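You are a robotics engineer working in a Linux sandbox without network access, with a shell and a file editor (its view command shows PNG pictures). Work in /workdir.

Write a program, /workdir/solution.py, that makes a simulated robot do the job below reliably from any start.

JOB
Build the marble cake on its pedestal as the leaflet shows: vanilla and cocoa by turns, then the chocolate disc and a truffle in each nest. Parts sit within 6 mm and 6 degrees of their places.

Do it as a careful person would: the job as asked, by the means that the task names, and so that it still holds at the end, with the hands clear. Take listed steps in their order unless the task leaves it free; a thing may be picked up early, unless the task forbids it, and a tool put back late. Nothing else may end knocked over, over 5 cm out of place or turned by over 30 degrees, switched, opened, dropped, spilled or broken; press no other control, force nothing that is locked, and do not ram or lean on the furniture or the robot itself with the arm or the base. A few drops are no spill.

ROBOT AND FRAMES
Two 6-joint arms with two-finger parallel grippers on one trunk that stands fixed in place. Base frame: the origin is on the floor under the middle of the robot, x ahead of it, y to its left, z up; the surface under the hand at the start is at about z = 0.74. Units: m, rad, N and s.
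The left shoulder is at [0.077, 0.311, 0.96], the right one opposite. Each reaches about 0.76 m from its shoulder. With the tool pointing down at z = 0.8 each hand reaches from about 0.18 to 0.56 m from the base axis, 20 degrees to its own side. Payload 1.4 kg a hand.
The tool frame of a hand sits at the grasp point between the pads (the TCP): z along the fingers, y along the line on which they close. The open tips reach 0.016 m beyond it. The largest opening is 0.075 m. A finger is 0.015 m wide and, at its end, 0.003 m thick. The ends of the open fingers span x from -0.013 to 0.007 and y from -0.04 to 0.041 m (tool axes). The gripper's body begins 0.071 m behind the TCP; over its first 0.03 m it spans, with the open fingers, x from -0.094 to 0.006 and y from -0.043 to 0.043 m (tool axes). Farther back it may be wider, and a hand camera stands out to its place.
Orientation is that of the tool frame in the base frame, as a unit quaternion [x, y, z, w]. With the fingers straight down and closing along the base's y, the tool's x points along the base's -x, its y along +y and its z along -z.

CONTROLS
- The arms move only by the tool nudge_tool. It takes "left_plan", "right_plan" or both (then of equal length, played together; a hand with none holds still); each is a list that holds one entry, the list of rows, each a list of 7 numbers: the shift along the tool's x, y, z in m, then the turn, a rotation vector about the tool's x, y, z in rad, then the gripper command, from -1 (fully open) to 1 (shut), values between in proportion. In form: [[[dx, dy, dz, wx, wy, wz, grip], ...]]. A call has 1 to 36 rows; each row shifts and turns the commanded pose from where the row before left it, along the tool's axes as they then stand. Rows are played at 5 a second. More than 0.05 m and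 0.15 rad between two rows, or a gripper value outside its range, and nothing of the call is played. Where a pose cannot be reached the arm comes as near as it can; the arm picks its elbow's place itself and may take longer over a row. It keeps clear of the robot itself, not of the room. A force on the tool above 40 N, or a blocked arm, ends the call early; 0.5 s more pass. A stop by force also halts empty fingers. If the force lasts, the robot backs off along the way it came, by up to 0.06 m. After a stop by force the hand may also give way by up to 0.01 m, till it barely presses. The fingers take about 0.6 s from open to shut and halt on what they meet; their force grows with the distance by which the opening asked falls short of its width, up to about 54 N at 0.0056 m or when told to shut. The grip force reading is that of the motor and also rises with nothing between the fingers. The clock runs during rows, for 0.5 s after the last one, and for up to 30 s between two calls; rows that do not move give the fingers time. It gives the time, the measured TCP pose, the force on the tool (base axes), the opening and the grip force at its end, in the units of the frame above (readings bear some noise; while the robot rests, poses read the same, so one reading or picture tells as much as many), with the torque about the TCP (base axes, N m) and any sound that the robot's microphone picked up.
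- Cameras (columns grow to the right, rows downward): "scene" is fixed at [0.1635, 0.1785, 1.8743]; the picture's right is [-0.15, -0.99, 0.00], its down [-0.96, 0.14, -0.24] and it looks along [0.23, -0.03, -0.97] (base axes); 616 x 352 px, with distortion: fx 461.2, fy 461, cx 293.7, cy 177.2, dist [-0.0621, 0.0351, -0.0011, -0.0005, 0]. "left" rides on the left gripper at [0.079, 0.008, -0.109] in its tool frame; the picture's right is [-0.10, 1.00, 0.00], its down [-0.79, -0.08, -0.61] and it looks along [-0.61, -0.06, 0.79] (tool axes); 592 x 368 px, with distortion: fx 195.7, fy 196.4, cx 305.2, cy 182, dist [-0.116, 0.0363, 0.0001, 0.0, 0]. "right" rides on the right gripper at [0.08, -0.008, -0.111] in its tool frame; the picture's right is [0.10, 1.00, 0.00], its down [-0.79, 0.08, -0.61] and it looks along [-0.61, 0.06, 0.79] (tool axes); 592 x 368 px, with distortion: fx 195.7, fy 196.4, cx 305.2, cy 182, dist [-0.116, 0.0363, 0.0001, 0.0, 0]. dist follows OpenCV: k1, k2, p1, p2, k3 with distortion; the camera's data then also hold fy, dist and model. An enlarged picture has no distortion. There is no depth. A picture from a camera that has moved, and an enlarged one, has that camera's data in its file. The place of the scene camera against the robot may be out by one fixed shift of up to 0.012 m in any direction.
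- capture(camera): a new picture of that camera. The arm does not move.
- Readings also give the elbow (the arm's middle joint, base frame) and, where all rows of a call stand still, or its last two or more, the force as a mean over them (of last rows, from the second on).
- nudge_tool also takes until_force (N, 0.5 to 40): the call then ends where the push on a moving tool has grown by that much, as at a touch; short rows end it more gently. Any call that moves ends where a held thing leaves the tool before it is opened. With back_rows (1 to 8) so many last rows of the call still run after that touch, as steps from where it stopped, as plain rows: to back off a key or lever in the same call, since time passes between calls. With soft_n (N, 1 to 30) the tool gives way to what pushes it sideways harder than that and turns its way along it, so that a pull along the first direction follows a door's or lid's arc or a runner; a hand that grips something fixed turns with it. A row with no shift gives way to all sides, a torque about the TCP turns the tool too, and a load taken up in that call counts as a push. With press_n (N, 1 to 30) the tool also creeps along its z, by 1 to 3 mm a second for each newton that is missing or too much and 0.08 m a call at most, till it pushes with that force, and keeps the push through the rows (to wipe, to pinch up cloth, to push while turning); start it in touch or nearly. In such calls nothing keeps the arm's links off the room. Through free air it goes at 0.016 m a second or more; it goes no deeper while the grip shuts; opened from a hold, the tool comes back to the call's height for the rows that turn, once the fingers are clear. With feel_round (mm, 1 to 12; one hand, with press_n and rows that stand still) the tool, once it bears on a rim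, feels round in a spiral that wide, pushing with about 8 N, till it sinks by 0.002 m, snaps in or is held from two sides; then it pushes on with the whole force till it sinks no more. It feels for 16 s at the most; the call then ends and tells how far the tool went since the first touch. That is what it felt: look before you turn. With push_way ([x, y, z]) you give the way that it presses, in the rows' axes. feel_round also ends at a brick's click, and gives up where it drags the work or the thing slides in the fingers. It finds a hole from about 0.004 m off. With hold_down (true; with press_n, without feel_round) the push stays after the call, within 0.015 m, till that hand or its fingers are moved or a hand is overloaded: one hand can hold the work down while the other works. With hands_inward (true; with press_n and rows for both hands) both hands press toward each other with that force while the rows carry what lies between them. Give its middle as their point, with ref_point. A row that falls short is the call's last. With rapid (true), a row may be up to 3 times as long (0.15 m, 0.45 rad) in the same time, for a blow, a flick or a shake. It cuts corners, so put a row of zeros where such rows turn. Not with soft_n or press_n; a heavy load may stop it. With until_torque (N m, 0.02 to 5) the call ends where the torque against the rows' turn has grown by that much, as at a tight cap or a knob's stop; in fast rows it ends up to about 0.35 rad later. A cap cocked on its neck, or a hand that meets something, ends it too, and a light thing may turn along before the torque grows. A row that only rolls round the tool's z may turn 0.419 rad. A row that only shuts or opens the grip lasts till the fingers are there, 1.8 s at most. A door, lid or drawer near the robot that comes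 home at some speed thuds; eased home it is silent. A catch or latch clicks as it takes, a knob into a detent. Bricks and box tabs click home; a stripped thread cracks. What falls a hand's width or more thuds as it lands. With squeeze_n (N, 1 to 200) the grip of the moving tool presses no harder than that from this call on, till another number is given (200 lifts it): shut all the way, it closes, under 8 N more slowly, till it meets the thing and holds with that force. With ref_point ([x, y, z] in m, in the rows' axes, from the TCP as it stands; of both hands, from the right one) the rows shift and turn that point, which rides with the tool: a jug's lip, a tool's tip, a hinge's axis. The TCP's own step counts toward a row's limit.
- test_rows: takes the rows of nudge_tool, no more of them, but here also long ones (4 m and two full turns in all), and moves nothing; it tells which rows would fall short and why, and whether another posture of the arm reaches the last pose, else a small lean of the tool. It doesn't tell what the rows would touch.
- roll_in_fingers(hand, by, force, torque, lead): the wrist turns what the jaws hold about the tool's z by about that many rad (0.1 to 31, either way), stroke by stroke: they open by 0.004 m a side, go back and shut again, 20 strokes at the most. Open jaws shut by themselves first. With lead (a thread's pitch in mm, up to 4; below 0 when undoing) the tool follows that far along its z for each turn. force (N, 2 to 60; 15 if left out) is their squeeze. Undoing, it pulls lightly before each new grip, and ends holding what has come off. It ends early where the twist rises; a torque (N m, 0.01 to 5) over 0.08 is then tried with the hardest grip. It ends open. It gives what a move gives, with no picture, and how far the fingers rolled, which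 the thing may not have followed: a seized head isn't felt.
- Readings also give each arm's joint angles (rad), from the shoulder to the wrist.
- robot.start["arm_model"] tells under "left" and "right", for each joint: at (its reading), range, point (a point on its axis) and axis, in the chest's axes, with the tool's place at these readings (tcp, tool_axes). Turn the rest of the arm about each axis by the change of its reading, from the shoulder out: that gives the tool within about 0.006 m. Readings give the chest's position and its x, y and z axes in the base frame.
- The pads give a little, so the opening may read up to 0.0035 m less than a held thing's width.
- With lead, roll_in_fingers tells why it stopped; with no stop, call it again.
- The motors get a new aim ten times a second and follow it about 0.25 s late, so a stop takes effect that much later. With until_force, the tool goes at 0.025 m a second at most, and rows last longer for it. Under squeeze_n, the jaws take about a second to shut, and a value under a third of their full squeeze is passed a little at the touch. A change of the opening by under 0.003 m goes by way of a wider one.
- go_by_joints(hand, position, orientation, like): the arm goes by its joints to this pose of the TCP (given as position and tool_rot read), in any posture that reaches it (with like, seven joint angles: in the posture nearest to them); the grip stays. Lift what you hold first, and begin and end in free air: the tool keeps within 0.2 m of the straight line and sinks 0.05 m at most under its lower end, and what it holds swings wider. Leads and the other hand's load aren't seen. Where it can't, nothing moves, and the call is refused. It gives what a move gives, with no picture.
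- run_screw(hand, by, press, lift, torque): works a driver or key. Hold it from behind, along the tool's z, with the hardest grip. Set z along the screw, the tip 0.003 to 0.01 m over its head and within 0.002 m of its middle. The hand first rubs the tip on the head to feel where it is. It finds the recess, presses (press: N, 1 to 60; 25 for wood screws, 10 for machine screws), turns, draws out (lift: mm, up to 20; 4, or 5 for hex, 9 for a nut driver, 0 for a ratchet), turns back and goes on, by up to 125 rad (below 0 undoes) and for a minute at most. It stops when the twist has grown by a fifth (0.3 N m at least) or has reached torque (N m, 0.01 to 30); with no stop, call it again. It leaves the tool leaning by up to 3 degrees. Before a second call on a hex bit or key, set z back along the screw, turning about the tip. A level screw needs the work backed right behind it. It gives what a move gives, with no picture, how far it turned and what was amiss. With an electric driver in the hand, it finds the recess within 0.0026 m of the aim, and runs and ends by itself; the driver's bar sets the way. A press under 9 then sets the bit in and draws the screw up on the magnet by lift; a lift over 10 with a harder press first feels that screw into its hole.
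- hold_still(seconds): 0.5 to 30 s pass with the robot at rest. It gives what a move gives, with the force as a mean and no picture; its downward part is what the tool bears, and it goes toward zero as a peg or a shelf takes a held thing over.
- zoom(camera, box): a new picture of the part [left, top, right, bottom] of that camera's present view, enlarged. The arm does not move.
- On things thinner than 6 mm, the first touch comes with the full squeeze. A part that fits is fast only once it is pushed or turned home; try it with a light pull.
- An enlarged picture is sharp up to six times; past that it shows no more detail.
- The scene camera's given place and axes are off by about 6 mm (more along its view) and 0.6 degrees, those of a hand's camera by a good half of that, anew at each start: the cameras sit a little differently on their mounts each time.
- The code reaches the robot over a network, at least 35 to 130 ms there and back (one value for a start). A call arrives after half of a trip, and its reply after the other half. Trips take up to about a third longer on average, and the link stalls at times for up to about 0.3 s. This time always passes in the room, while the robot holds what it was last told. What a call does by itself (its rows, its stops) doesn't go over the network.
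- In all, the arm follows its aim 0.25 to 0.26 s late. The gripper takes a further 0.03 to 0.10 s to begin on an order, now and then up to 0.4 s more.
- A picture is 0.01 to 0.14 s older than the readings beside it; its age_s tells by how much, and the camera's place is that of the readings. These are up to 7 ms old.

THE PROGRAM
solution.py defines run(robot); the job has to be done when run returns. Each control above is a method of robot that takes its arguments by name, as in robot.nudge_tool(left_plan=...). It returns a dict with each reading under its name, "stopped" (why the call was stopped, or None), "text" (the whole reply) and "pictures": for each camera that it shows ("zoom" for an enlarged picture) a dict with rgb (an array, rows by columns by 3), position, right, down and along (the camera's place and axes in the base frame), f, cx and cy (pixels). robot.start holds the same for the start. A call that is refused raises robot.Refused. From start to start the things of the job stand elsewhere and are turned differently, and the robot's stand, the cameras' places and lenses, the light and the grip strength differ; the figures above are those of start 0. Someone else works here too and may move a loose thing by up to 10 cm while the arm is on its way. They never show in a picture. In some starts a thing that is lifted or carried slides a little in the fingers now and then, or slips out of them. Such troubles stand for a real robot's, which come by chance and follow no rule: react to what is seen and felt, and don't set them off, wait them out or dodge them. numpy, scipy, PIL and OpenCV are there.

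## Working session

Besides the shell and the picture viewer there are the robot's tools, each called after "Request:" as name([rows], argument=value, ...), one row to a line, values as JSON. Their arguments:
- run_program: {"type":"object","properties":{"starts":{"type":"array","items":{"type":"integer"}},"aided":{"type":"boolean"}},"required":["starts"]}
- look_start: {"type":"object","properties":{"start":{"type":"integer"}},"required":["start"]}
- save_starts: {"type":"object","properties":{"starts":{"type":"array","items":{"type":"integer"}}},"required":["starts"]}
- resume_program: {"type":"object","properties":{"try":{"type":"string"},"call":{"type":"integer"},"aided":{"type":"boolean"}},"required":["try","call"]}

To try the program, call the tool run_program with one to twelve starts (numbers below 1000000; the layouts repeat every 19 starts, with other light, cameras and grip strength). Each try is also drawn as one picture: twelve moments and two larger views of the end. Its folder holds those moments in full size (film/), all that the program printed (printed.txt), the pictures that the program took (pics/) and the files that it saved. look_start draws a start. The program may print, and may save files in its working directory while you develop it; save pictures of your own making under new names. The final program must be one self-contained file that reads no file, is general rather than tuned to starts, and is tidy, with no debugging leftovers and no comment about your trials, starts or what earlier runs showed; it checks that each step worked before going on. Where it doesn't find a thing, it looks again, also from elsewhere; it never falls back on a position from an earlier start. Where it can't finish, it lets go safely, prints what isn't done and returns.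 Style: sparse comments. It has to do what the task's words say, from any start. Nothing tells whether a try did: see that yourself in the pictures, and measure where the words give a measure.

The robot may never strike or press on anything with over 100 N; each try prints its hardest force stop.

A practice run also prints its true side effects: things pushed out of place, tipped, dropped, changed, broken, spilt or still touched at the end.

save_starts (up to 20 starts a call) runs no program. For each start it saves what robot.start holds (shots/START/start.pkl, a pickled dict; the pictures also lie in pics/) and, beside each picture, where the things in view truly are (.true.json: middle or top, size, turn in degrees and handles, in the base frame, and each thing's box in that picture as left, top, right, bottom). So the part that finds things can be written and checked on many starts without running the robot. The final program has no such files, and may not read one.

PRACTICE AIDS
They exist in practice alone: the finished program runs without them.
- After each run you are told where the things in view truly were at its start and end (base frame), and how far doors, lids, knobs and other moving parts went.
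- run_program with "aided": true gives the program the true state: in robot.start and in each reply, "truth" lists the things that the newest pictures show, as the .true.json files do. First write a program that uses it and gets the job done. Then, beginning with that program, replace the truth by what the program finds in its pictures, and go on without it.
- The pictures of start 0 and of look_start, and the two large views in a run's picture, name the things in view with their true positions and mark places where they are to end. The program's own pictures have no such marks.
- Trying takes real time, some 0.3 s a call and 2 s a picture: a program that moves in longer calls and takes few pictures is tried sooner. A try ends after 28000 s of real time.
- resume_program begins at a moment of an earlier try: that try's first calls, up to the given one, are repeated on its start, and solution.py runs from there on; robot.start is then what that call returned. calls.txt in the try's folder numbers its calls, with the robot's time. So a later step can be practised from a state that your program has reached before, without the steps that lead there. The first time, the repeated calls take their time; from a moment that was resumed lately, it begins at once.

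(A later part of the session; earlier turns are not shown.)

View /workdir/my/a.png

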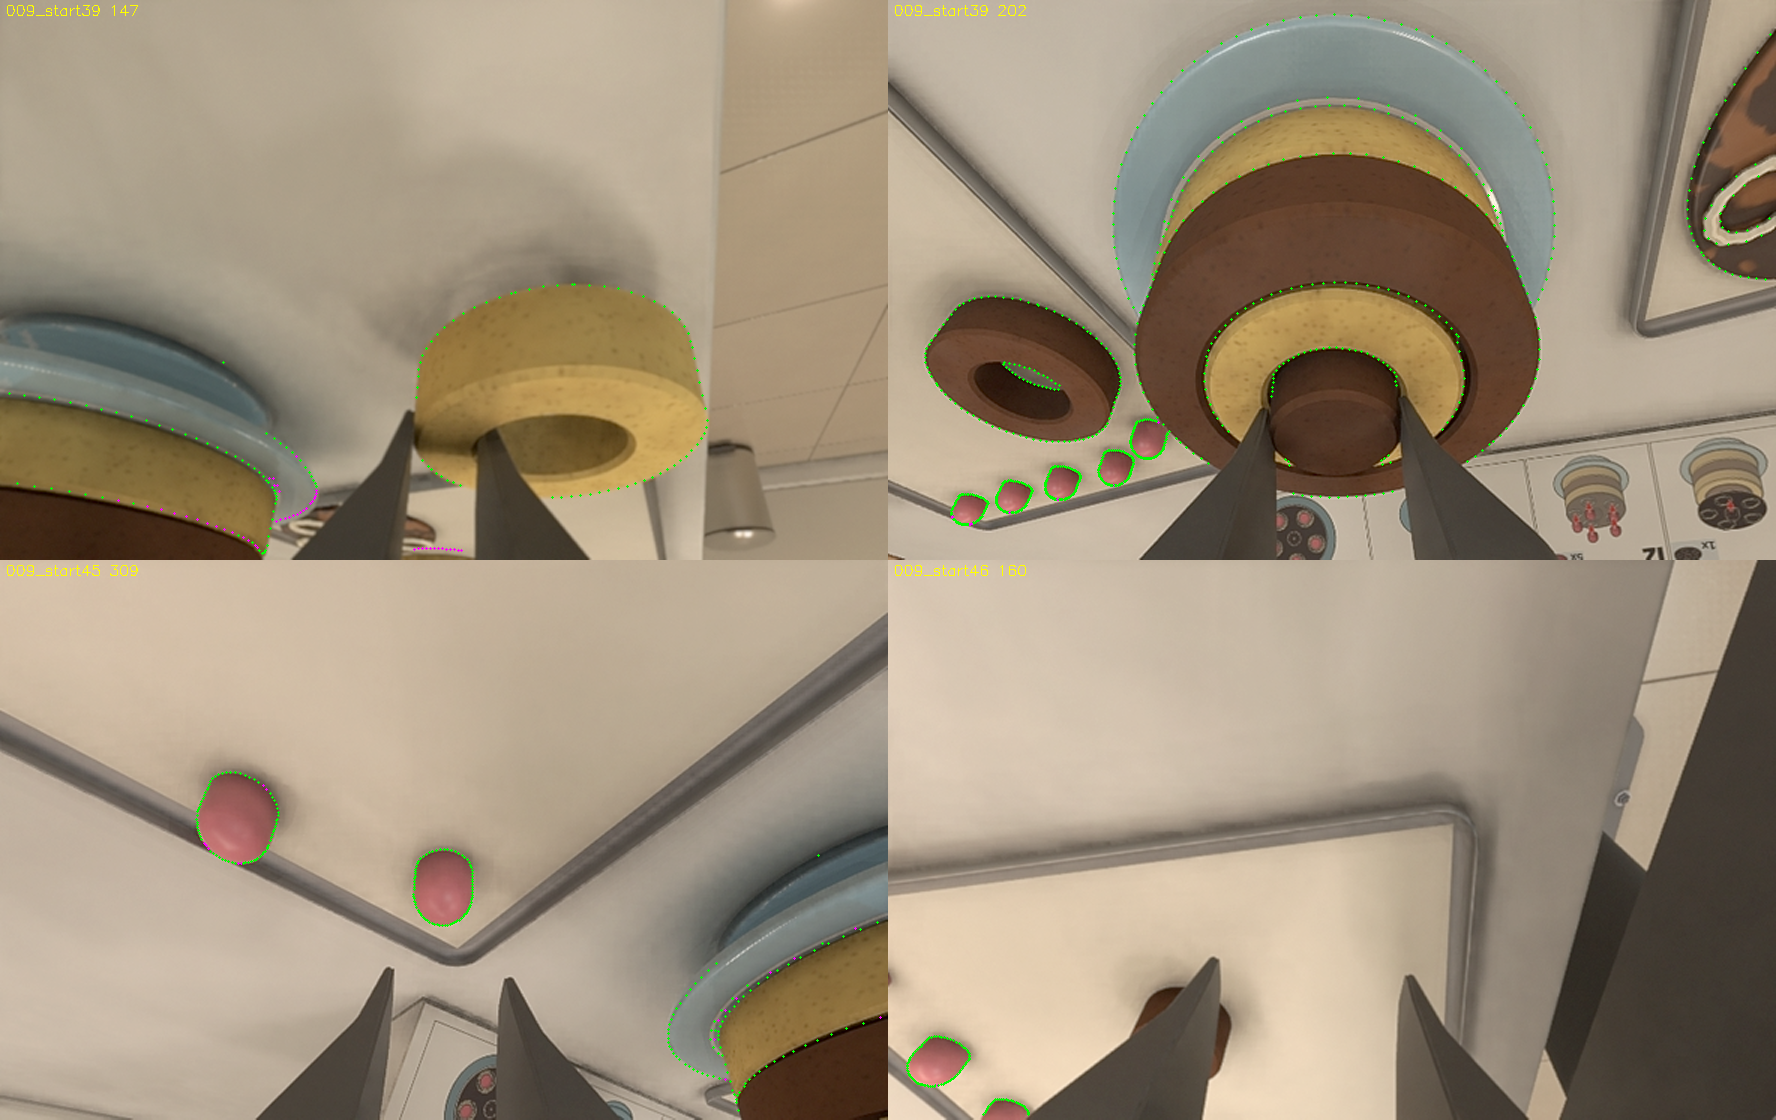

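```bash
cd /workdir; ls; cat mk.sh; cat src/1_geo.py src/2_vis.py
```

```text
__pycache__
cake.py
cakedev.py
mk.sh
my
pics
runs
shots
solution.py
src
start0
cd /workdir; cat src/[1-9]_*.py > cake.py; cat cake.py src/dev.py > cakedev.py
cat > solution.py <<'F'
import os, sys
os.environ['OPENBLAS_NUM_THREADS']='1'
sys.path.insert(0,'/workdir')
from cakedev import run
F
python -c "import cakedev"
"""Builds the marble cake with the left hand; the right hand passes on what lies out of its reach.

The hand cameras follow the outline of every part, and one Kalman filter holds the places of
the parts together with the errors of both arms' readings.
"""
import itertools
from collections import namedtuple
from operator import attrgetter

import cv2
import numpy as np
from numpy.linalg import inv, norm
from scipy.spatial.transform import Rotation

TABLE, TRAY_RIM = 0.74, 0.011
DOWN = np.diag([-1.0, 1.0, -1.0])
UP = np.array([0.0, 0.0, 1.0])
PLAIN, VANILLA, COCOA, MARBLED, PINK, BLUE, BLACK = range(7)
COLOUR_NAMES = ("plain", "vanilla", "cocoa", "chocolate", "pink", "blue", "black")


class Setback(Exception):
    """A step did not work out and may be tried again."""


# Geometry. A twist is a shift of a frame's origin followed by a rotation vector, in base axes.

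def rot(vector):
    return cv2.Rodrigues(np.array(vector, float))[0]


def rx(angle):
    return rot([angle, 0, 0])


def ry(angle):
    return rot([0, angle, 0])


def rz(angle):
    return rot([0, 0, angle])


def pose(axes=np.eye(3), origin=(0, 0, 0)):
    frame = np.eye(4)
    frame[:3, :3], frame[:3, 3] = axes, origin
    return frame


def apply(frame, points):
    return np.asarray(points) @ frame[:3, :3].T + frame[:3, 3]


def unit(vectors):
    return vectors / (norm(vectors, axis=-1, keepdims=True) + 1e-12)


def twist(goal, start):
    turn = Rotation.from_matrix(goal[:3, :3] @ start[:3, :3].T).as_rotvec()
    return np.r_[goal[:3, 3] - start[:3, 3], turn]


def shifted(frame, by):
    return pose(rot(by[3:]) @ frame[:3, :3], frame[:3, 3] + by[:3])


def raised(frame, height):
    return pose(frame[:3, :3], frame[:3, 3] + height * UP)


def carried(lever):
    """Maps a twist to the twist of a point that rides along at that lever."""
    matrix = np.eye(6)
    matrix[:3, 3:] = [[0, lever[2], -lever[1]], [-lever[2], 0, lever[0]], [lever[1], -lever[0], 0]]
    return matrix


def lean(frame):
    return np.arccos(np.clip(frame[2, 2], -1, 1))


def leaning(axis):
    """The shortest rotation that takes the vertical to that axis."""
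    return rot(unit(np.cross(UP, axis)) * np.arccos(np.clip(axis[2], -1, 1)))


def apart(a, b):
    return norm(a[:2, 3] - b[:2, 3])


def ramp(value, zero, one):
    return np.clip((value - zero) / (one - zero), 0, 1)


# Shapes. A thing's frame lies in the middle of its underside.

class Solid:
    """A closed (radius, height) profile in mm, turned about an upright axis."""

    def __init__(self, profile, count, plain=False, at=(0, 0, 0)):
        self.corners = np.array(profile) / 1000
        self.sides = np.roll(self.corners, -1, 0) - self.corners
        self.normals = unit(self.sides[:, ::-1] * [1, -1])
        self.count, self.plain, self.at = count, plain, np.array(at)
        radii, heights = self.corners.T
        self.middle = UP * (heights.min() + heights.max()) / 2
        self.bound = np.hypot(radii, heights - self.middle[2]).max()

    def contour(self, eye):
        """Points where the surface turns away from the eye, and the way outward at each."""
        eye = eye - self.at
        away, bearing = max(np.hypot(*eye[:2]), 1e-9), np.arctan2(eye[1], eye[0])
        (r, z), (nr, nz) = self.corners.T, self.normals.T
        angles = np.arange(self.count) * 2 * np.pi / self.count
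        facing = nr * (away * np.cos(angles - bearing)[:, None] - r) + nz * (eye[2] - z) > 0
        i, k = np.nonzero((facing != np.roll(facing, 1, 1)) & (r > 0))
        out = np.c_[np.cos(angles[i]), np.sin(angles[i])]
        points = np.c_[out * r[k, None], z[k]]
        normals = unit(np.cross(np.c_[-out[:, 1], out[:, 0], 0 * k], points - eye))
        mean = (self.normals + np.roll(self.normals, 1, 0))[k]
        normals *= np.sign(np.sum(normals * np.c_[out * mean[:, :1], mean[:, 1]], 1))[:, None]
        rows = [np.c_[points, normals]]
        spacing = 2 * np.pi * r.max() / self.count
        for k in np.nonzero((abs(nr) > 1e-6) & (r + self.sides[:, 0] / 2 > 0))[0]:
            cosine = (r[k] - nz[k] * (eye[2] - z[k]) / nr[k]) / away
            count = round(norm(self.sides[k]) / spacing) if abs(cosine) < 1 else 0
            for j, sign in itertools.product(range(count), (1, -1)):
                radius, height = self.corners[k] + self.sides[k] * (j + 0.5) / count
                angle = bearing + sign * np.arccos(cosine)
                c, s = np.cos(angle), np.sin(angle)
                rows.append([radius * c, radius * s, height, nr[k] * c, nr[k] * s, nz[k]])
        rows = np.vstack(rows)
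        return rows[:, :3] + self.at, rows[:, 3:]

    def cast(self, eye, rays):
        """Distance along each ray to the surface."""
        eye = eye - self.at
        depths = np.full(len(rays), np.inf)
        middle = self.middle - eye
        near = middle @ middle - (rays @ middle) ** 2 < self.bound ** 2
        if not near.any():
            return depths
        flat, rise = rays[near, :2], rays[near, 2:]
        a, b, c = np.sum(flat ** 2, 1)[:, None], flat @ eye[:2, None], eye[:2] @ eye[:2]
        (r, z), (dr, dz) = self.corners.T, self.sides.T
        with np.errstate(all="ignore"):
            to_plane = (z - eye[2]) / rise
            on_plane = (np.sqrt(a * to_plane ** 2 + 2 * b * to_plane + c) - r) / dr
            p, q = r + dr / dz * (eye[2] - z), dr / dz * rise
            a, b, c = a - q * q, b - p * q, c - p * p
            to_cone = (-b - np.sign(dz) * np.sqrt(b * b - a * c)) / a
            depth = np.where(dz == 0, to_plane, to_cone)
            share = np.where(dz == 0, on_plane, (eye[2] + to_cone * rise - z) / dz)
        hit = (share >= 0) & (share <= 1) & (depth > 0)
        depths[near] = np.where(hit, depth, np.inf).min(1)
        return depths


def ring(hole, radius, count):
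    inner = [(hole + 2.2, 28), (hole, 25.8), (hole, 1.7), (hole + 1.7, 0)] if hole else [(0, 28), (0, 0)]
    return Solid([(radius - 1.7, 0), (radius, 1.7), (radius, 25.8), (radius - 2.2, 28)] + inner, count)


class Kind:
    """A sort of thing: its look, its bulk as tubes (hole, radius, height) and how it is handled.

    It is pinched over a width at a distance from its axis, with the fingertips at a height
    and the pads bearing a depth above them. Its seat in the cake may have a rim.
    """

    def __init__(self, name, solids, tubes, pinch=(0, 0, 0, 0), rim=0):
        self.name, self.solids, self.tubes = name, solids, np.array(tubes) / 1000
        self.hole, self.radius, self.height = self.tubes[0]
        self.top = self.tubes[:, 2].max()
        self.width, self.off_axis, self.tips, self.depth = np.array(pinch) / 1000
        self.rim = rim / 1000


NESTS = [rz(k * 2 * np.pi / 5) @ [0.046, 0, 0] for k in range(5)]
NEST_PROFILE = [(13.2, 7), (16.1, 7), (17.3, 8.4), (16.1, 10.3), (13.2, 10.3), (12, 8.4)]
DISC_PROFILE = [(0, 0), (65.5, 0), (66, 1), (66, 3.8), (64.8, 5), (12.5, 5), (12.5, 19), (9, 27), (0, 35)]
DOME_PROFILE = [(10.6 * np.cos(a), 11 + 11.3 * np.sin(a)) for a in np.arange(8) * np.pi / 16]

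PEDESTAL = Kind("pedestal", [Solid([(0, 30), (60, 30), (81, 35), (84, 38.5), (83, 40), (0, 40)], 120),
                             Solid([(0, 0), (55.5, 0), (55.5, 5), (30, 20), (30, 30), (0, 30)], 4),
                             Solid([(65.8, 40), (67.3, 40), (67.3, 40.1), (65.8, 40.1)], 48, True)],
                [(0, 84, 40)])
LARGE = Kind("large ring", [ring(44.5, 65, 96)], [(44.5, 65, 28)], (21, 54.75, 11, 13))
SMALL = Kind("small ring", [ring(22.8, 43, 72)], [(23, 43, 28)], (20.5, 33, 18, 7), 28)
CORE = Kind("core", [ring(0, 21.4, 60)], [(0, 21.4, 28)], (42.5, 0, 18, 5), 28)
DISC = Kind("disc", [Solid(DISC_PROFILE, 96)] + [Solid(NEST_PROFILE, 20, True, at) for at in NESTS],
            [(0, 66, 10.4), (0, 12.5, 35)], (26, 0, 10, 4))
TRUFFLE = Kind("truffle", [Solid([(0, 0), (10.6, 0), *DOME_PROFILE, (0, 22.3)], 48)],
               [(0, 10.6, 22.3)], (21, 0, 5, 3), 5.4)

RECIPE = [(LARGE, VANILLA), (SMALL, COCOA), (CORE, VANILLA),
          (LARGE, COCOA), (SMALL, VANILLA), (CORE, COCOA),
          (LARGE, VANILLA), (SMALL, COCOA), (CORE, VANILLA),
          (DISC, MARBLED)] + [(TRUFFLE, PINK)] * len(NESTS)


class Thing:
    def __init__(self, kind, colour):
        self.kind, self.colour = kind, colour
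        self.pose = self.last_pose = self.slot = None

    def forget(self):
        self.pose, self.last_pose = None, self.pose

    def __str__(self):
        return f"{self.kind.name} ({COLOUR_NAMES[self.colour]})"


# Sections of a finger in the tool frame: z, the span in x, the span in y beyond the pad.
FINGER = [(0.016, (-0.008, 0.0057), (0, 0.003)), (-0.011, (-0.030, 0.006), (0, 0.008)),
          (-0.055, (-0.070, 0.006), (0.002, 0.022)), (-0.067, (-0.094, 0.006), (0.002, 0.022))]
FINGER_EDGE = np.array([(-36, 1, -19), (-7.9, 0, 16), (5.7, 0, 16), (5.8, 2.7, 16),
                        (5.85, 7.5, -11.3), (6.2, 15.8, -32)]) / 1000
BODY = np.array(list(itertools.product(np.linspace(-0.094, 0.006, 5), np.linspace(-0.06, 0.06, 5),
                                       (-0.068, -0.13))))
CAMERA = np.array(list(itertools.product((0.04, 0.075, 0.11), (-0.024, 0, 0.024), (-0.105, -0.14))))


def finger_pieces(opening):
    """Pairs of neighbouring sections of both fingers, four corners each."""
    for sign in (-1, 1):
        cuts = np.array([[(x, sign * (opening / 2 + y), z) for x in xs for y in ys] for z, xs, ys in FINGER])
        yield from zip(cuts, cuts[1:])


def hand_points(opening):
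    points = [BODY, CAMERA]
    for (low, high), share in itertools.product(finger_pieces(opening), (0, 0.25, 0.5, 0.75)):
        cut = low + share * (high - low)
        points += [cut, (cut[:2] + cut[2:]) / 2]
    return np.vstack(points)


# Seeing.

WIDE, CLOSE = [130, 0, 480, 218], [195, 85, 415, 222]
Outline = namedtuple("Outline", "points normals inner outer")
Match = namedtuple("Match", "step prior cov share count")


def white_level(rgb):
    """The colour that the light grey table has in this camera."""
    pixels = rgb[::3, ::3].reshape(-1, 3) + 1.0
    hues = np.log(pixels[:, :2] / pixels[:, 1:])
    bright = (pixels[:, 1] > np.median(pixels[:, 1])) & (pixels.max(1) < 250)
    hue = np.array([0.08, 0.08])
    for width in (0.25, 0.12, 0.06, 0.06):
        off = norm(hues - hue, axis=1)
        grey = bright & (off <= max(width, np.percentile(off[bright], 10)))
        hue = np.median(hues[grey], 0)
    return np.median(pixels[grey, 1]) * np.exp([hue[0], 0, -hue[1]])


def likeness(pixels, colour):
    """From 0 to 1, how well white-balanced pixels fit a colour."""
    logs = np.log(pixels + 0.02)
    red, yellow, level = logs[..., 0] - logs[..., 1], logs[..., 1] - logs[..., 2], pixels[..., 1]
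    if colour == VANILLA:
        return ramp(yellow, 0.22, 0.42) * ramp(yellow - 1.3 * red, 0, 0.15)
    if colour == COCOA:
        brown = ramp(1.3 * red - yellow, -0.05, 0.1) * ramp(yellow / np.maximum(red, 0.1), 0, 0.2)
        return ramp(red, 0.14, 0.28) * brown * ramp(level, 0.6, 0.45)
    if colour == MARBLED:
        return np.maximum(likeness(pixels, COCOA), ramp(level, 0.42, 0.3))
    if colour == PINK:
        return ramp(red - 1.3 * np.maximum(yellow, 0), 0.03, 0.35)
    if colour == BLUE:
        return ramp(-red - yellow, 0.12, 0.28)
    return ramp(pixels.max(-1), 0.5, 0.4) * ramp(np.hypot(red, yellow), 0.25, 0.15)


def alike(a, b):
    return np.where(a == MARBLED, COCOA, a) == np.where(b == MARBLED, COCOA, b)


def camera_pose(picture):
    left, _, right = np.linalg.svd(np.transpose([picture["right"], picture["down"], picture["along"]]))
    return pose(left @ right, picture["position"])


def cast(things, eye, rays):
    """Depth, colour and index of the thing that each ray meets first."""
    depth, colour, owner = np.full(len(rays), np.inf), np.full(len(rays), PLAIN), np.full(len(rays), -1)
    for i, thing in enumerate(things):
        axes = thing.pose[:3, :3]
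        local_eye, local_rays = (eye - thing.pose[:3, 3]) @ axes, rays @ axes
        for solid in thing.kind.solids:
            hit = solid.cast(local_eye, local_rays)
            first = hit < depth
            depth[first], owner[first] = hit[first], i
            colour[first] = PLAIN if solid.plain else thing.colour
    return depth, colour, owner


class View:
    """An enlarged picture of a hand camera."""

    def __init__(self, picture, white, frame):
        self.image = (picture["rgb"] / white).astype(np.float32)
        self.focal, self.centre = picture["f"], np.array([picture["cx"], picture["cy"]]) - 0.5
        self.pose = frame
        self.hidden = np.ones(self.image.shape[:2], np.uint8)
        self.hidden[3:-3, 3:-3] = 0

    @property
    def eye(self):
        return self.pose[:3, 3]

    def project(self, points):
        local = (points - self.eye) @ self.pose[:3, :3]
        return self.centre + self.focal * local[..., :2] / np.maximum(local[..., 2:], 0.005)

    def hide(self, points, margin):
        hull = cv2.convexHull(np.round(self.project(points)).astype(np.int32))
        cv2.fillConvexPoly(self.hidden, hull, 1)
        cv2.polylines(self.hidden, [hull], True, 1, int(2 * margin * self.focal) + 1)

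    def shows(self, points):
        pixels = np.clip(np.round(self.project(points)), 0, np.array(self.hidden.shape[::-1]) - 1).astype(int)
        return self.hidden[pixels[..., 1], pixels[..., 0]] == 0

    def sample(self, pixels):
        return cv2.remap(self.image, pixels.astype(np.float32), None, cv2.INTER_LINEAR,
                         borderMode=cv2.BORDER_REPLICATE)

    def outline(self, thing, frame, others):
        """The colour edges that the thing would show in that pose."""
        trial = Thing(thing.kind, thing.colour)
        trial.pose = frame
        contours = [solid.contour(apply(inv(frame), self.eye)) for solid in thing.kind.solids]
        points, normals = (np.vstack(column) for column in zip(*contours))
        points, normals = apply(frame, points), normals @ frame[:3, :3].T
        shown = self.shows(points)
        points, normals, n = points[shown], normals[shown], shown.sum()
        distance = norm(points - self.eye, axis=1)
        probe = np.maximum(3e-4, 1.5 * distance / self.focal)
        rays = unit(np.vstack([points - probe[:, None] * normals, points + probe[:, None] * normals]) - self.eye)
        depth, colour, owner = cast([trial] + [other for other in others if other is not thing], self.eye, rays)
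        free = depth[n:] > distance - 0.0015 - 2 * probe
        keep = (owner[:n] == 0) & free & ~alike(colour[:n], colour[n:])
        return Outline(points[keep], normals[keep], colour[:n][keep], colour[n:][keep])

    def finger_outline(self, tool, opening):
        points, ways = [], []
        counts = (20, 6, 2, 16, 12) if opening > 0.03 else (0, 0, 2, 16, 12)
        for sign in (-1, 1):
            corners = apply(tool, (FINGER_EDGE + [0, opening / 2, 0]) * [1, sign, 1])
            for a, b, count in zip(corners, corners[1:], counts):
                points += [a + (b - a) * (i + 1) / (count + 1) for i in range(count)]
                ways += [sign * (b - a)] * count
        points = np.array(points)
        normals = unit(np.cross(ways, points - self.eye))
        return Outline(points, normals, np.full(len(points), BLACK), np.full(len(points), PLAIN))

    def edges(self, outline, reach):
        """For each outline point: the offset of its edge, a pixel's size there and whether it was found."""
        pixels = self.project(outline.points)
        across = (self.project(outline.points + 1e-4 * outline.normals) - pixels) / 1e-4
        size = 1 / norm(across, axis=1)
        half = int(np.clip(reach / np.median(size), 2, 60)) + 5
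        steps = np.arange(-half, half + 1)
        strips = self.sample(pixels[:, None] + steps[:, None] * unit(across)[:, None])
        inside = np.zeros(strips.shape[:2], np.float32)
        key = np.where(outline.inner != PLAIN, outline.inner, outline.outer)
        for colour in np.unique(key):
            inside[key == colour] = likeness(strips[key == colour], colour)
        inside[outline.inner == PLAIN] *= -1
        fall = cv2.filter2D(inside, -1, np.array([[0.25, 0.45, 0.3, 0, -0.3, -0.45, -0.25]]))
        slope = norm(np.gradient(strips, axis=1), axis=2)
        score = np.maximum(fall, 0) * np.sqrt(slope) * (1 - 0.4 * (steps / half) ** 2)
        rows, best = np.arange(len(pixels)), score[:, 4:-4].argmax(1) + 4
        found = fall[rows, best] > 0.3
        best += np.argmax([slope[rows, best + d] for d in (-1, 0, 1)], 0) - 1
        before, peak, after = (slope[rows, best + d] for d in (-1, 0, 1))
        fraction = np.clip((before - after) / np.minimum(before - 2 * peak + after, -1e-6) / 2, -0.7, 0.7)
        return (steps[best] + fraction) * size, size, found

    def fit(self, outline_at, start, prior, radius):
        """The twist from start that lays an outline on its edges, with the share of them that agree."""
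        spread = np.sqrt(np.diag(prior))
        reach = np.clip(3 * max(*spread[:3], *(radius * spread[3:5])), 0.002, min(radius, 0.025))
        known = np.zeros((7, 7))
        known[:6, :6], known[6, 6] = inv(prior), 1.5e-4 ** -2  # the seventh unknown widens the outline
        step = np.zeros(6)
        for _ in range(7):
            frame = shifted(start, step)
            outline = outline_at(frame)
            if len(outline.points) < 12:
                return Match(step, prior, prior, 0.0, 0)
            offsets, size, found = self.edges(outline, reach)
            levers = np.cross(outline.points - frame[:3, 3], outline.normals)
            slopes = np.c_[outline.normals, levers, np.ones(len(size))]
            change = np.zeros(7)
            for scale in (1, 0.6, 0.35, 0.2, 0.2):
                misfit = (offsets - slopes @ change) / np.maximum(scale * reach, 0.8 * size)
                weights = found / ((1 + misfit ** 2) * 2 * np.hypot(size, 3e-4)) ** 2
                information = slopes.T @ (slopes * weights[:, None]) + known
                change = np.linalg.solve(information, slopes.T @ (weights * offsets) - known[:, :6] @ step)
            step = twist(shifted(frame, change[:6]), start)
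            if reach <= 0.002 and abs(slopes @ change).max() < 0.001:
                break
            reach = max(reach / 2, 0.002)
        agree = found & (abs(offsets - slopes @ change) < 1.2 * size + 4e-4)
        return Match(step, prior, inv(information)[:6, :6], agree.mean(), len(agree))
```

```bash
cd /workdir; cat src/3_arm.py src/4_world.py
```

```text
# Moving.

# For each joint: how far it stops short of its command, its shortest slip, and its link's play.
SLACK = np.array([6, 22, 15, 14, 12, 14]) / 1000
SLIP = np.array([2.5, 6, 4, 7, 7, 7]) / 1000
PLAY = np.array([2.7, 1.7, 0.3, 1.2, 2.5, 1.7]) / 1000
AIM_SCATTER = 0.0009
# Spread of the reading errors: joint zeros, tool twist, base twist, sag and a part that drifts.
DRIFT = np.repeat([0.0005, 0.002], 3)
ARM_ERRORS = np.r_[0.015, 0.015, 0.015, 0.045, 0.025, 0.015, 0.002, 0.002, 0.002, 0.008, 0.008, 0.06,
                   0.008, 0.004, 0.004, 0.005, 0.015, 0.005, 0.025, 0.035, 0.05, DRIFT]


class Chain:
    """An arm as its motors read it: swing, shoulder, elbow, wrist pitch, wrist sway and roll."""

    JOINTS = [0, 1, 3, 4, 5, 6]

    def __init__(self, start, side):
        model = start["arm_model"][side]
        points = np.array(model["point"])[self.JOINTS] + start["chest position"]
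        axes = np.array(model["axis"])[self.JOINTS]
        tool = pose(np.transpose(model["tool_axes"]), np.add(model["tcp"], start["chest position"]))
        wrist = points[5] + axes[5] * ((points[4] - points[5]) @ axes[5])
        self.base = np.r_[points[0, :2], points[1, 2]]
        self.links = norm(np.diff([self.base, *points[1:4], wrist], axis=0), axis=1)
        self.wrist = apply(inv(tool), wrist)
        q = self.joints(tool)
        signs = np.sign(np.sum(axes * self.forward(q)[1][3:].T, 1))
        travel = (np.array(model["range"]).T - model["at"])[:, self.JOINTS]
        self.low, self.high = np.sort(q + signs * travel, 0) + [[0.04], [-0.04]]
        self.low[2] = 0.45

    def joints(self, tool):
        offset, upper, fore, hand = self.links
        x, y, z = apply(tool, self.wrist) - self.base
        swing = np.arctan2(y, x)
        m = rz(-swing) @ tool[:3, :3] @ DOWN
        pitch, sway, roll = np.arctan2(m[0, 2], m[2, 2]), -np.arcsin(m[1, 2]), np.arctan2(m[1, 0], m[1, 1])
        out, up = np.hypot(x, y) - offset + hand * np.sin(pitch), z + hand * np.cos(pitch)
        elbow = np.arccos(np.clip((out ** 2 + up ** 2 - upper ** 2 - fore ** 2) / (2 * upper * fore), -1, 0.9))
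        shoulder = np.arctan2(out, up) - np.arctan2(fore * np.sin(elbow), upper + fore * np.cos(elbow))
        return np.array([swing, shoulder, elbow, pitch - shoulder - elbow, sway, roll])

    def forward(self, q):
        """The tool's pose and its twist for a turn of each joint."""
        swing, pitch = rz(q[0]), q[1:4].sum()
        angles = np.array([np.pi / 2, q[1], q[1] + q[2], pitch + np.pi])
        links = np.outer(self.links * np.sin(angles), swing[:, 0]) + np.outer(self.links * np.cos(angles), UP)
        points = self.base + np.cumsum(links, 0)
        pitched = swing @ ry(pitch)
        axes = pitched @ rx(q[4]) @ rz(q[5]) @ DOWN
        tcp = points[3] - axes @ self.wrist
        hinges = np.array([UP, swing[:, 1], swing[:, 1], swing[:, 1], pitched[:, 0], -axes[:, 2]])
        levers = tcp - np.array([self.base, *points, points[3]])
        return pose(axes, tcp), np.hstack([np.cross(hinges, levers), hinges]).T

    def room(self, q):
        """How far the joints are from their nearest limit."""
        return min((q - self.low).min(), (self.high - q).min())


class Arm:
    def __init__(self, robot, side):
        self.robot, self.side = robot, side
        self.chain = Chain(robot.start, side)
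        self.errors = np.zeros(len(ARM_ERRORS))
        self.slack, self.lessons = np.array([SLACK, SLACK]), np.ones((2, 6))
        self.slot = self.held = self.hold = self.hold_cov = None
        self.gap = self.opening = 0.075
        self.aim = self.reading(robot.start)
        self.aim_known = False
        self.q = self.q_seen = self.chain.joints(self.aim)
        picture = robot.start["pictures"][side]
        self.white = white_level(picture["rgb"])
        self.mount = self.given_mount = inv(self.aim) @ camera_pose(picture)

    def reading(self, reply):
        axes = Rotation.from_quat(reply[self.side + "_tool_rot"]).as_matrix()
        return pose(axes, reply[self.side + "_position"])

    def note(self, reply):
        self.q = self.chain.joints(self.reading(reply))
        self.opening = reply[self.side + "_opening"]

    def error_model(self, q):
        """The pose that is read at q, and the tool's twist for each reading error."""
        read, joints = self.chain.forward(q)
        upper, fore = self.chain.links[1:3] * np.sin([q[1], q[1] + q[2]])
        hand = -0.065 * np.sin(q[1:4].sum())
        sag = joints[:, 1:4] * [1.5 * upper + fore + hand, fore + hand, hand]
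        tool, base = np.kron(np.eye(2), read[:3, :3]), carried(read[:3, 3] - self.chain.base)
        return read, np.hstack([joints, tool, base, sag, np.eye(6)])

    def tool_at(self, q):
        read, effects = self.error_model(q)
        return shifted(read, effects @ self.errors)

    def solve(self, tool):
        q = self.chain.joints(tool)
        for _ in range(2):
            q = self.chain.joints(shifted(tool, -self.error_model(q)[1] @ self.errors))
        return q

    @property
    def lead(self):
        return self.chain.joints(self.aim) - self.q

    @property
    def links(self):
        return self.q - PLAY * np.clip(self.lead / SLACK, -1, 1)

    @property
    def tool(self):
        return self.tool_at(self.links)

    def picture(self, box):
        picture = self.robot.zoom(camera=self.side, box=box)["pictures"]["zoom"]
        self.q = self.chain.joints(camera_pose(picture) @ inv(self.given_mount))
        return View(picture, self.white, self.mount)

    def calibrate(self):
        """Finds the camera's place on the hand from the edges of the fingers."""
        cov = np.diag(np.square([0.002, 0.002, 0.005, 0.004, 0.004, 0.004]))
        to_tool = carried(-self.mount[:3, 3]) @ np.kron(np.eye(2), self.mount[:3, :3])
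        cov = to_tool @ cov @ to_tool.T
        for gap in (0.075, 0.045, 0.012):
            self.set_gap(gap)
            view = self.picture(CLOSE)
            match = view.fit(lambda tool: view.finger_outline(tool, gap), np.eye(4), cov, 0.005)
            if match.share > 0.5:
                self.mount, cov = inv(shifted(np.eye(4), match.step)) @ self.mount, match.cov

    def take_aim(self):
        """Makes the commanded pose known by giving it outright; the hand must be in free air."""
        self.aim = self.chain.forward(np.clip(self.q, self.chain.low, self.chain.high))[0]
        self.note(self.robot.go_by_joints(hand=self.side, position=self.aim[:3, 3].tolist(),
                                          orientation=Rotation.from_matrix(self.aim[:3, :3]).as_quat().tolist()))
        self.aim_known = True

    def play(self, aims, **options):
        for first in range(0, len(aims), 36):
            rows = []
            for aim in aims[first:first + 36]:
                rows.append([*twist(inv(self.aim) @ aim, np.eye(4)).tolist(), float(1 - self.gap / 0.0375)])
                self.aim = aim
            reply = self.robot.nudge_tool(**{self.side + "_plan": [rows]}, **options)
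            self.note(reply)
            if reply["stopped"] or "out of reach" in reply["text"]:
                self.aim, self.aim_known = self.reading(reply), False
                raise Setback(f"the {self.side} arm stopped: {reply['stopped'] or 'out of reach'}")

    def set_gap(self, gap, **options):
        self.gap = min(gap, 0.075)
        self.play([self.aim] * 3, **options)

    def drive(self, waypoints):
        """Takes the links through the waypoints, each joint's command leading by its friction."""
        joints, before, q = np.arange(6), self.q, self.links
        lead = np.clip(self.lead, -0.3 * self.slack[0], 0.3 * self.slack[1]) + self.q - q
        commands, moved = [self.chain.joints(self.aim)], np.zeros(6)
        for target in waypoints:
            way = np.sign(target - q) * (abs(target - q) > 1e-4)
            moved = np.where(way, way, moved)
            lead = np.where(way, way * (self.slack[(way > 0) * 1, joints] + PLAY), lead)
            if len(commands) == 1 and len(waypoints) > 1:
                commands.append(q + lead * np.where(way, 0.8, 1))
            commands.append(target + lead)
            q = target
        commands, aims = np.clip(commands, self.chain.low, self.chain.high), []
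        for a, b in zip(commands, commands[1:]):
            step = twist(self.chain.forward(b)[0], self.chain.forward(a)[0])
            count = int(max(norm(step[:3]) / 0.04, norm(step[3:]) / 0.13, abs(b - a).max() / 0.15)) + 1
            aims += [self.chain.forward(a + (b - a) * (i + 1) / count)[0] for i in range(count)]
        self.play(aims + aims[-1:])
        for j in np.nonzero(moved)[0]:
            case = int(moved[j] > 0), j
            self.lessons[case] += 1
            surplus = np.clip(self.lead[j] * moved[j] - self.slack[case], -0.015, 0.015)
            stuck = abs(self.q[j] - before[j]) < SLIP[j] / 3
            self.slack[case] += SLIP[j] / 6 if stuck else surplus / min(self.lessons[case], 5)
        self.slack = np.clip(self.slack, SLACK / 5, 1.5 * SLACK + 0.006)

    def glide(self, tool, stride=0.01):
        """A short straight move."""
        start = self.tool
        way = twist(tool, start)
        count = int(max(norm(way[:3]) / stride, norm(way[3:]) / 0.08)) + 1
        self.drive([self.solve(shifted(start, way * (i + 1) / count)) for i in range(count)])

    def adjust(self, point, goal, tolerance):
        """Steps a frame that rides on the tool to the goal, by the joints that add the least scatter."""
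        q, tool = self.links, self.tool
        error = twist(goal, tool @ point)
        jacobian = self.chain.forward(q)[1]
        slopes = carried(tool[:3, :3] @ point[:3, 3]) @ jacobian / tolerance[:, None]
        scatter = np.c_[AIM_SCATTER * inv(jacobian)[:, :3], np.diag(0.35 * SLIP)]

        def turns(used, wanted):
            chosen = slopes * used
            return np.linalg.solve(chosen.T @ chosen + 25 * np.eye(6), chosen.T @ wanted)

        def plan(used):
            step = turns(used, error / tolerance)
            for _ in range(2):
                short = used & (abs(step) < SLIP)
                step, used = np.where(short, np.sign(step) * SLIP, step), used & ~short
                step += turns(used, error / tolerance - slopes @ step)
            return step

        def expected_miss(step):
            miss = np.c_[error / tolerance - slopes @ step, (slopes * (step != 0)) @ scatter]
            return np.sum(miss ** 2) + 25 * step @ step

        subsets = np.array(list(itertools.product((False, True), repeat=6)))[1:]
        step = min(map(plan, subsets), key=expected_miss)
        rest = twist(goal, self.tool_at(q + step) @ point)
        step += turns(abs(step) > SLIP, rest / tolerance)
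        count = int(norm(error[:3]) / 0.005) + 1
        self.drive([q + step * (i + 1) / count for i in range(count)])

    def within(self, point, goal, tolerance):
        error = twist(goal, self.tool @ point) / tolerance
        return max(norm(error[:2]), abs(error[2]), norm(error[3:5]), abs(error[5])) < 1

    def settle(self, point, goal, tolerance, tries):
        for done in range(tries):
            if self.within(point, goal, tolerance * (1 + 0.06 * done)):
                break
            self.adjust(point, goal, tolerance)


# Knowing where things are. Spreads are standard deviations of a twist.

def spread(across, height, tilt, turn):
    return np.diag(np.square([across, across, height, tilt, tilt, turn]))


SHAPE_ERROR = spread(0.0003, 0.0003, 0.005, 0.005)
STILL = spread(0.00015, 0.00005, 0.0005, 0.001)
NUDGED = spread(0.006, 0.001, 0.02, 0.1)
ON_TABLE = spread(0.02, 0.002, 0.004, 0.1)
CELL = 0.002
GRID = np.stack(np.meshgrid(np.arange(0.16, 0.70, CELL), np.arange(-0.56, 0.84, CELL), [TABLE],
                            indexing="ij"), -1)[:, :, 0]


def merit(match):
    return match.share - match.step @ inv(match.prior) @ match.step / 150


def local_mean(values, seen, mask, least_seen):
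    """Round each cell, the mean of the values that were seen under the mask."""
    total, share = (cv2.filter2D(layer.astype(np.float32), -1, mask / mask.sum(), borderType=cv2.BORDER_CONSTANT)
                    for layer in (values * seen, seen))
    return total / np.maximum(share, least_seen)


class World:
    def __init__(self, arms):
        self.arms = arms
        self.pedestal = Thing(PEDESTAL, BLUE)
        self.parts = [Thing(*entry) for entry in RECIPE]
        self.things = sorted([self.pedestal] + self.parts, key=lambda thing: -thing.kind.radius)
        self.built = []
        self.ground = np.full(GRID.shape[:2], np.nan)  # contrast of the bare surface: high on a tray's rim
        variances = []
        for member in [*arms, *self.things]:
            own = ARM_ERRORS ** 2 if member in arms else np.zeros(6)
            member.slot = slice(len(variances), len(variances) + len(own))
            variances += list(own)
        self.cov = np.diag(variances)

    @property
    def known(self):
        return [thing for thing in self.things if thing.pose is not None]

    @property
    def standing(self):
        return [thing for thing in self.known if all(arm.held is not thing for arm in self.arms)]

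    def put(self, thing, frame, cov):
        thing.pose = frame
        self.cov[thing.slot] = self.cov[:, thing.slot] = 0
        self.cov[thing.slot, thing.slot] = cov

    def doubt(self, things):
        for thing in things:
            self.cov[thing.slot, thing.slot] += spread(0.001, 0, 0, 0.02)

    def relation(self, arm, thing):
        """How the filter's unknowns move the thing in the arm's picture."""
        rows = np.zeros((6, len(self.cov)))
        rows[:, arm.slot] = -carried(thing.pose[:3, 3] - arm.tool[:3, 3]) @ arm.error_model(arm.q)[1]
        rows[:, thing.slot] = np.eye(6)
        return rows

    def measure(self, arm, view, thing, extra):
        rows = self.relation(arm, thing)
        blur = max(1, norm(thing.pose[:3, 3] - view.eye) / 0.18) ** 2
        prior = rows @ self.cov @ rows.T + blur * SHAPE_ERROR + extra
        return view.fit(lambda frame: view.outline(thing, frame, self.known), thing.pose, prior, thing.kind.radius)

    def accept(self, arm, view, thing, match, extra):
        self.cov[thing.slot, thing.slot] += extra
        gain = self.cov @ self.relation(arm, thing).T @ inv(match.prior)
        self.cov -= gain @ (match.prior - match.cov) @ gain.T
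        self.cov = (self.cov + self.cov.T) / 2
        change = gain @ match.step
        for other in self.arms:
            other.errors += change[other.slot]
        for other in self.standing:
            other.pose = shifted(other.pose, change[other.slot])
        self.ride(arm, view)

    @staticmethod
    def ride(arm, view):
        view.pose = arm.tool @ arm.mount
        if arm.held:
            arm.held.pose = arm.tool @ arm.hold

    def look(self, arm, box):
        view = arm.picture(box)
        for block in [BODY, *(np.vstack(piece) for piece in finger_pieces(arm.opening))]:
            view.hide(block, 0.015)
        self.let_drift(arm)
        self.ride(arm, view)
        if arm.held:
            self.follow_held(arm, view)
        for thing in self.standing:
            self.follow(arm, view, thing)
        if box is WIDE:
            self.discover(arm, view)
            self.map_ground(view)
        return view

    def let_drift(self, arm):
        kept = 0.9 * np.exp(-norm(arm.q - arm.q_seen) / 0.3)
        drift = slice(arm.slot.stop - 6, arm.slot.stop)
        self.cov[drift] *= kept
        self.cov[:, drift] *= kept
        self.cov[drift, drift] += np.diag((1 - kept ** 2) * DRIFT ** 2)
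        self.cov[arm.slot, arm.slot] += np.diag((1 - kept) * (0.01 * ARM_ERRORS) ** 2)
        arm.errors[-6:] *= kept
        arm.q_seen = arm.q

    def follow(self, arm, view, thing):
        """Refines a thing's place, or forgets it if the picture shows that it has gone."""
        if norm(thing.pose[:3, 3] - view.eye) > 0.5:
            return
        extra, match = STILL, self.measure(arm, view, thing, STILL)
        shown = match.count / thing.kind.solids[0].count
        if shown < 0.3:
            return
        if merit(match) < 0.75:
            again = self.measure(arm, view, thing, NUDGED)
            if merit(again) > max(merit(match) + 0.12, 0.6):
                extra, match = NUDGED, again
        if merit(match) > 0.45:
            self.accept(arm, view, thing, match, extra)
        elif shown > 0.5 and thing not in self.built and not (thing is self.pedestal and self.built):
            thing.forget()

    def follow_held(self, arm, view):
        part, axes = arm.held, np.kron(np.eye(2), arm.tool[:3, :3])
        from_fingers = axes @ carried(arm.hold[:3, 3] - [0, 0, 0.01])
        matches = []
        for slide, turn in ((0.0004, 0.01), (0.005, 0.15)):
            extra = np.diag(np.square([slide, slide / 4, slide, turn / 3, turn, turn / 3]))
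            prior = axes @ arm.hold_cov @ axes.T + from_fingers @ extra @ from_fingers.T
            matches.append(view.fit(lambda frame: view.outline(part, frame, self.known),
                                    part.pose, prior, part.kind.radius))
            if merit(matches[-1]) > 0.8:
                break
        match = max(matches, key=merit)
        if merit(match) > 0.45:
            arm.hold = inv(arm.tool) @ shifted(part.pose, match.step)
            arm.hold_cov = axes.T @ match.cov @ axes
            self.ride(arm, view)

    @staticmethod
    def patch(view):
        """The cells of the table that the camera sees steeply enough."""
        near = norm(GRID[..., :2] - view.eye[:2], axis=-1) < 1.3 * (view.eye[2] - TABLE)
        return np.ix_(near.any(1), near.any(0))

    def sightings(self, view, thing):
        """Places on the table where the thing's colour shows in its shape and nothing known explains it."""
        kind, cells = thing.kind, GRID[self.patch(view)]
        points = cells + UP * (0.003 + kind.height * (1 if kind is PEDESTAL else 0.5))
        shown = view.shows(points).astype(np.float32)
        colour = likeness(view.sample(view.project(points)), thing.colour) * shown
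        coloured = colour > 0
        colour[coloured] *= ~alike(cast(self.known, view.eye, unit(points[coloured] - view.eye))[1], thing.colour)
        half = int(kind.radius / CELL) + 6
        radii = CELL * np.hypot(*np.mgrid[-half:half + 1, -half:half + 1])
        body = (radii >= kind.hole) & (radii <= kind.radius)
        around = ~body & (radii < half * CELL)
        score = local_mean(colour, shown, body, 0.7) - 0.7 * local_mean(colour, shown, around, 0.7)
        for _ in range(3):
            peak = np.unravel_index(score.argmax(), score.shape)
            if score[peak] < 0.35:
                return
            yield cells[peak] + UP * (0 if kind is PEDESTAL else 0.003)
            score[norm(cells - cells[peak], axis=-1) < 1.5 * kind.radius] = 0

    def discover(self, arm, view):
        absent = set()
        for thing in self.things:
            if thing.pose is None and (thing.kind, thing.colour) not in absent:
                if not any(self.identify(arm, view, thing, place) for place in self.sightings(view, thing)):
                    absent.add((thing.kind, thing.colour))

    def identify(self, arm, view, thing, place):
        for turn in np.arange(6 if thing.kind is DISC else 1) * np.pi / 15:
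            self.put(thing, pose(rz(turn), place), ON_TABLE)
            match = self.measure(arm, view, thing, STILL)
            if merit(match) > 0.7 and match.count > 0.6 * thing.kind.solids[0].count:
                self.accept(arm, view, thing, match, STILL)
                return True
        thing.pose = None
        return False

    def map_ground(self, view):
        circle = np.array([rz(angle)[0] for angle in np.arange(24) * np.pi / 12])
        for thing in self.known:
            rims = [circle * radius + UP * z for _, radius, height in thing.kind.tubes for z in (0, height)]
            view.hide(apply(thing.pose, np.vstack(rims)), 0.005)
        patch = self.patch(view)
        points = GRID[patch] + 0.007 * UP
        level = np.log(view.sample(view.project(points)).mean(-1) + 0.1)
        contrast = cv2.morphologyEx(level, cv2.MORPH_GRADIENT, np.ones((3, 3), np.uint8))
        shown = cv2.erode(view.shows(points).astype(np.uint8), None) > 0
        self.ground[patch] = np.where(shown, contrast, self.ground[patch])

    def rim_distances(self):
        """For each cell of the table, how far it is from a straight band of contrast: a tray's rim."""
        rim = np.zeros(self.ground.shape, bool)
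        for angle in np.arange(12) * np.pi / 12:
            end = np.round(18 * rz(angle)[0, :2]).astype(int)
            line = cv2.line(np.zeros((37, 37), np.uint8), 18 - end, 18 + end, 1)
            band = local_mean(self.ground > 0.3, np.isfinite(self.ground), line, 0.45) > 0.75
            rim |= (cv2.dilate(band.astype(np.uint8), line[7:-7, 7:-7]) > 0) & ~(self.ground < 0.25)
        return CELL * cv2.distanceTransform((~rim).astype(np.uint8), cv2.DIST_L2, 3)

    def gaps(self, points, skip=None):
        """Distance from the points to each tube of the standing things, and to the robot's base plate."""
        gaps = [np.maximum(points[:, 0] - 0.175, points[:, 2] - 0.875).min()]
        for thing in self.standing:
            if thing is not skip:
                local = (points - thing.pose[:3, 3]) @ thing.pose[:3, :3]
                radii = np.hypot(local[:, 0], local[:, 1])
                gaps += [np.maximum(np.maximum(radii - radius, hole - radii if hole else -1), local[:, 2] - height).min()
                         for hole, radius, height in thing.kind.tubes]
        return np.array(gaps)
```

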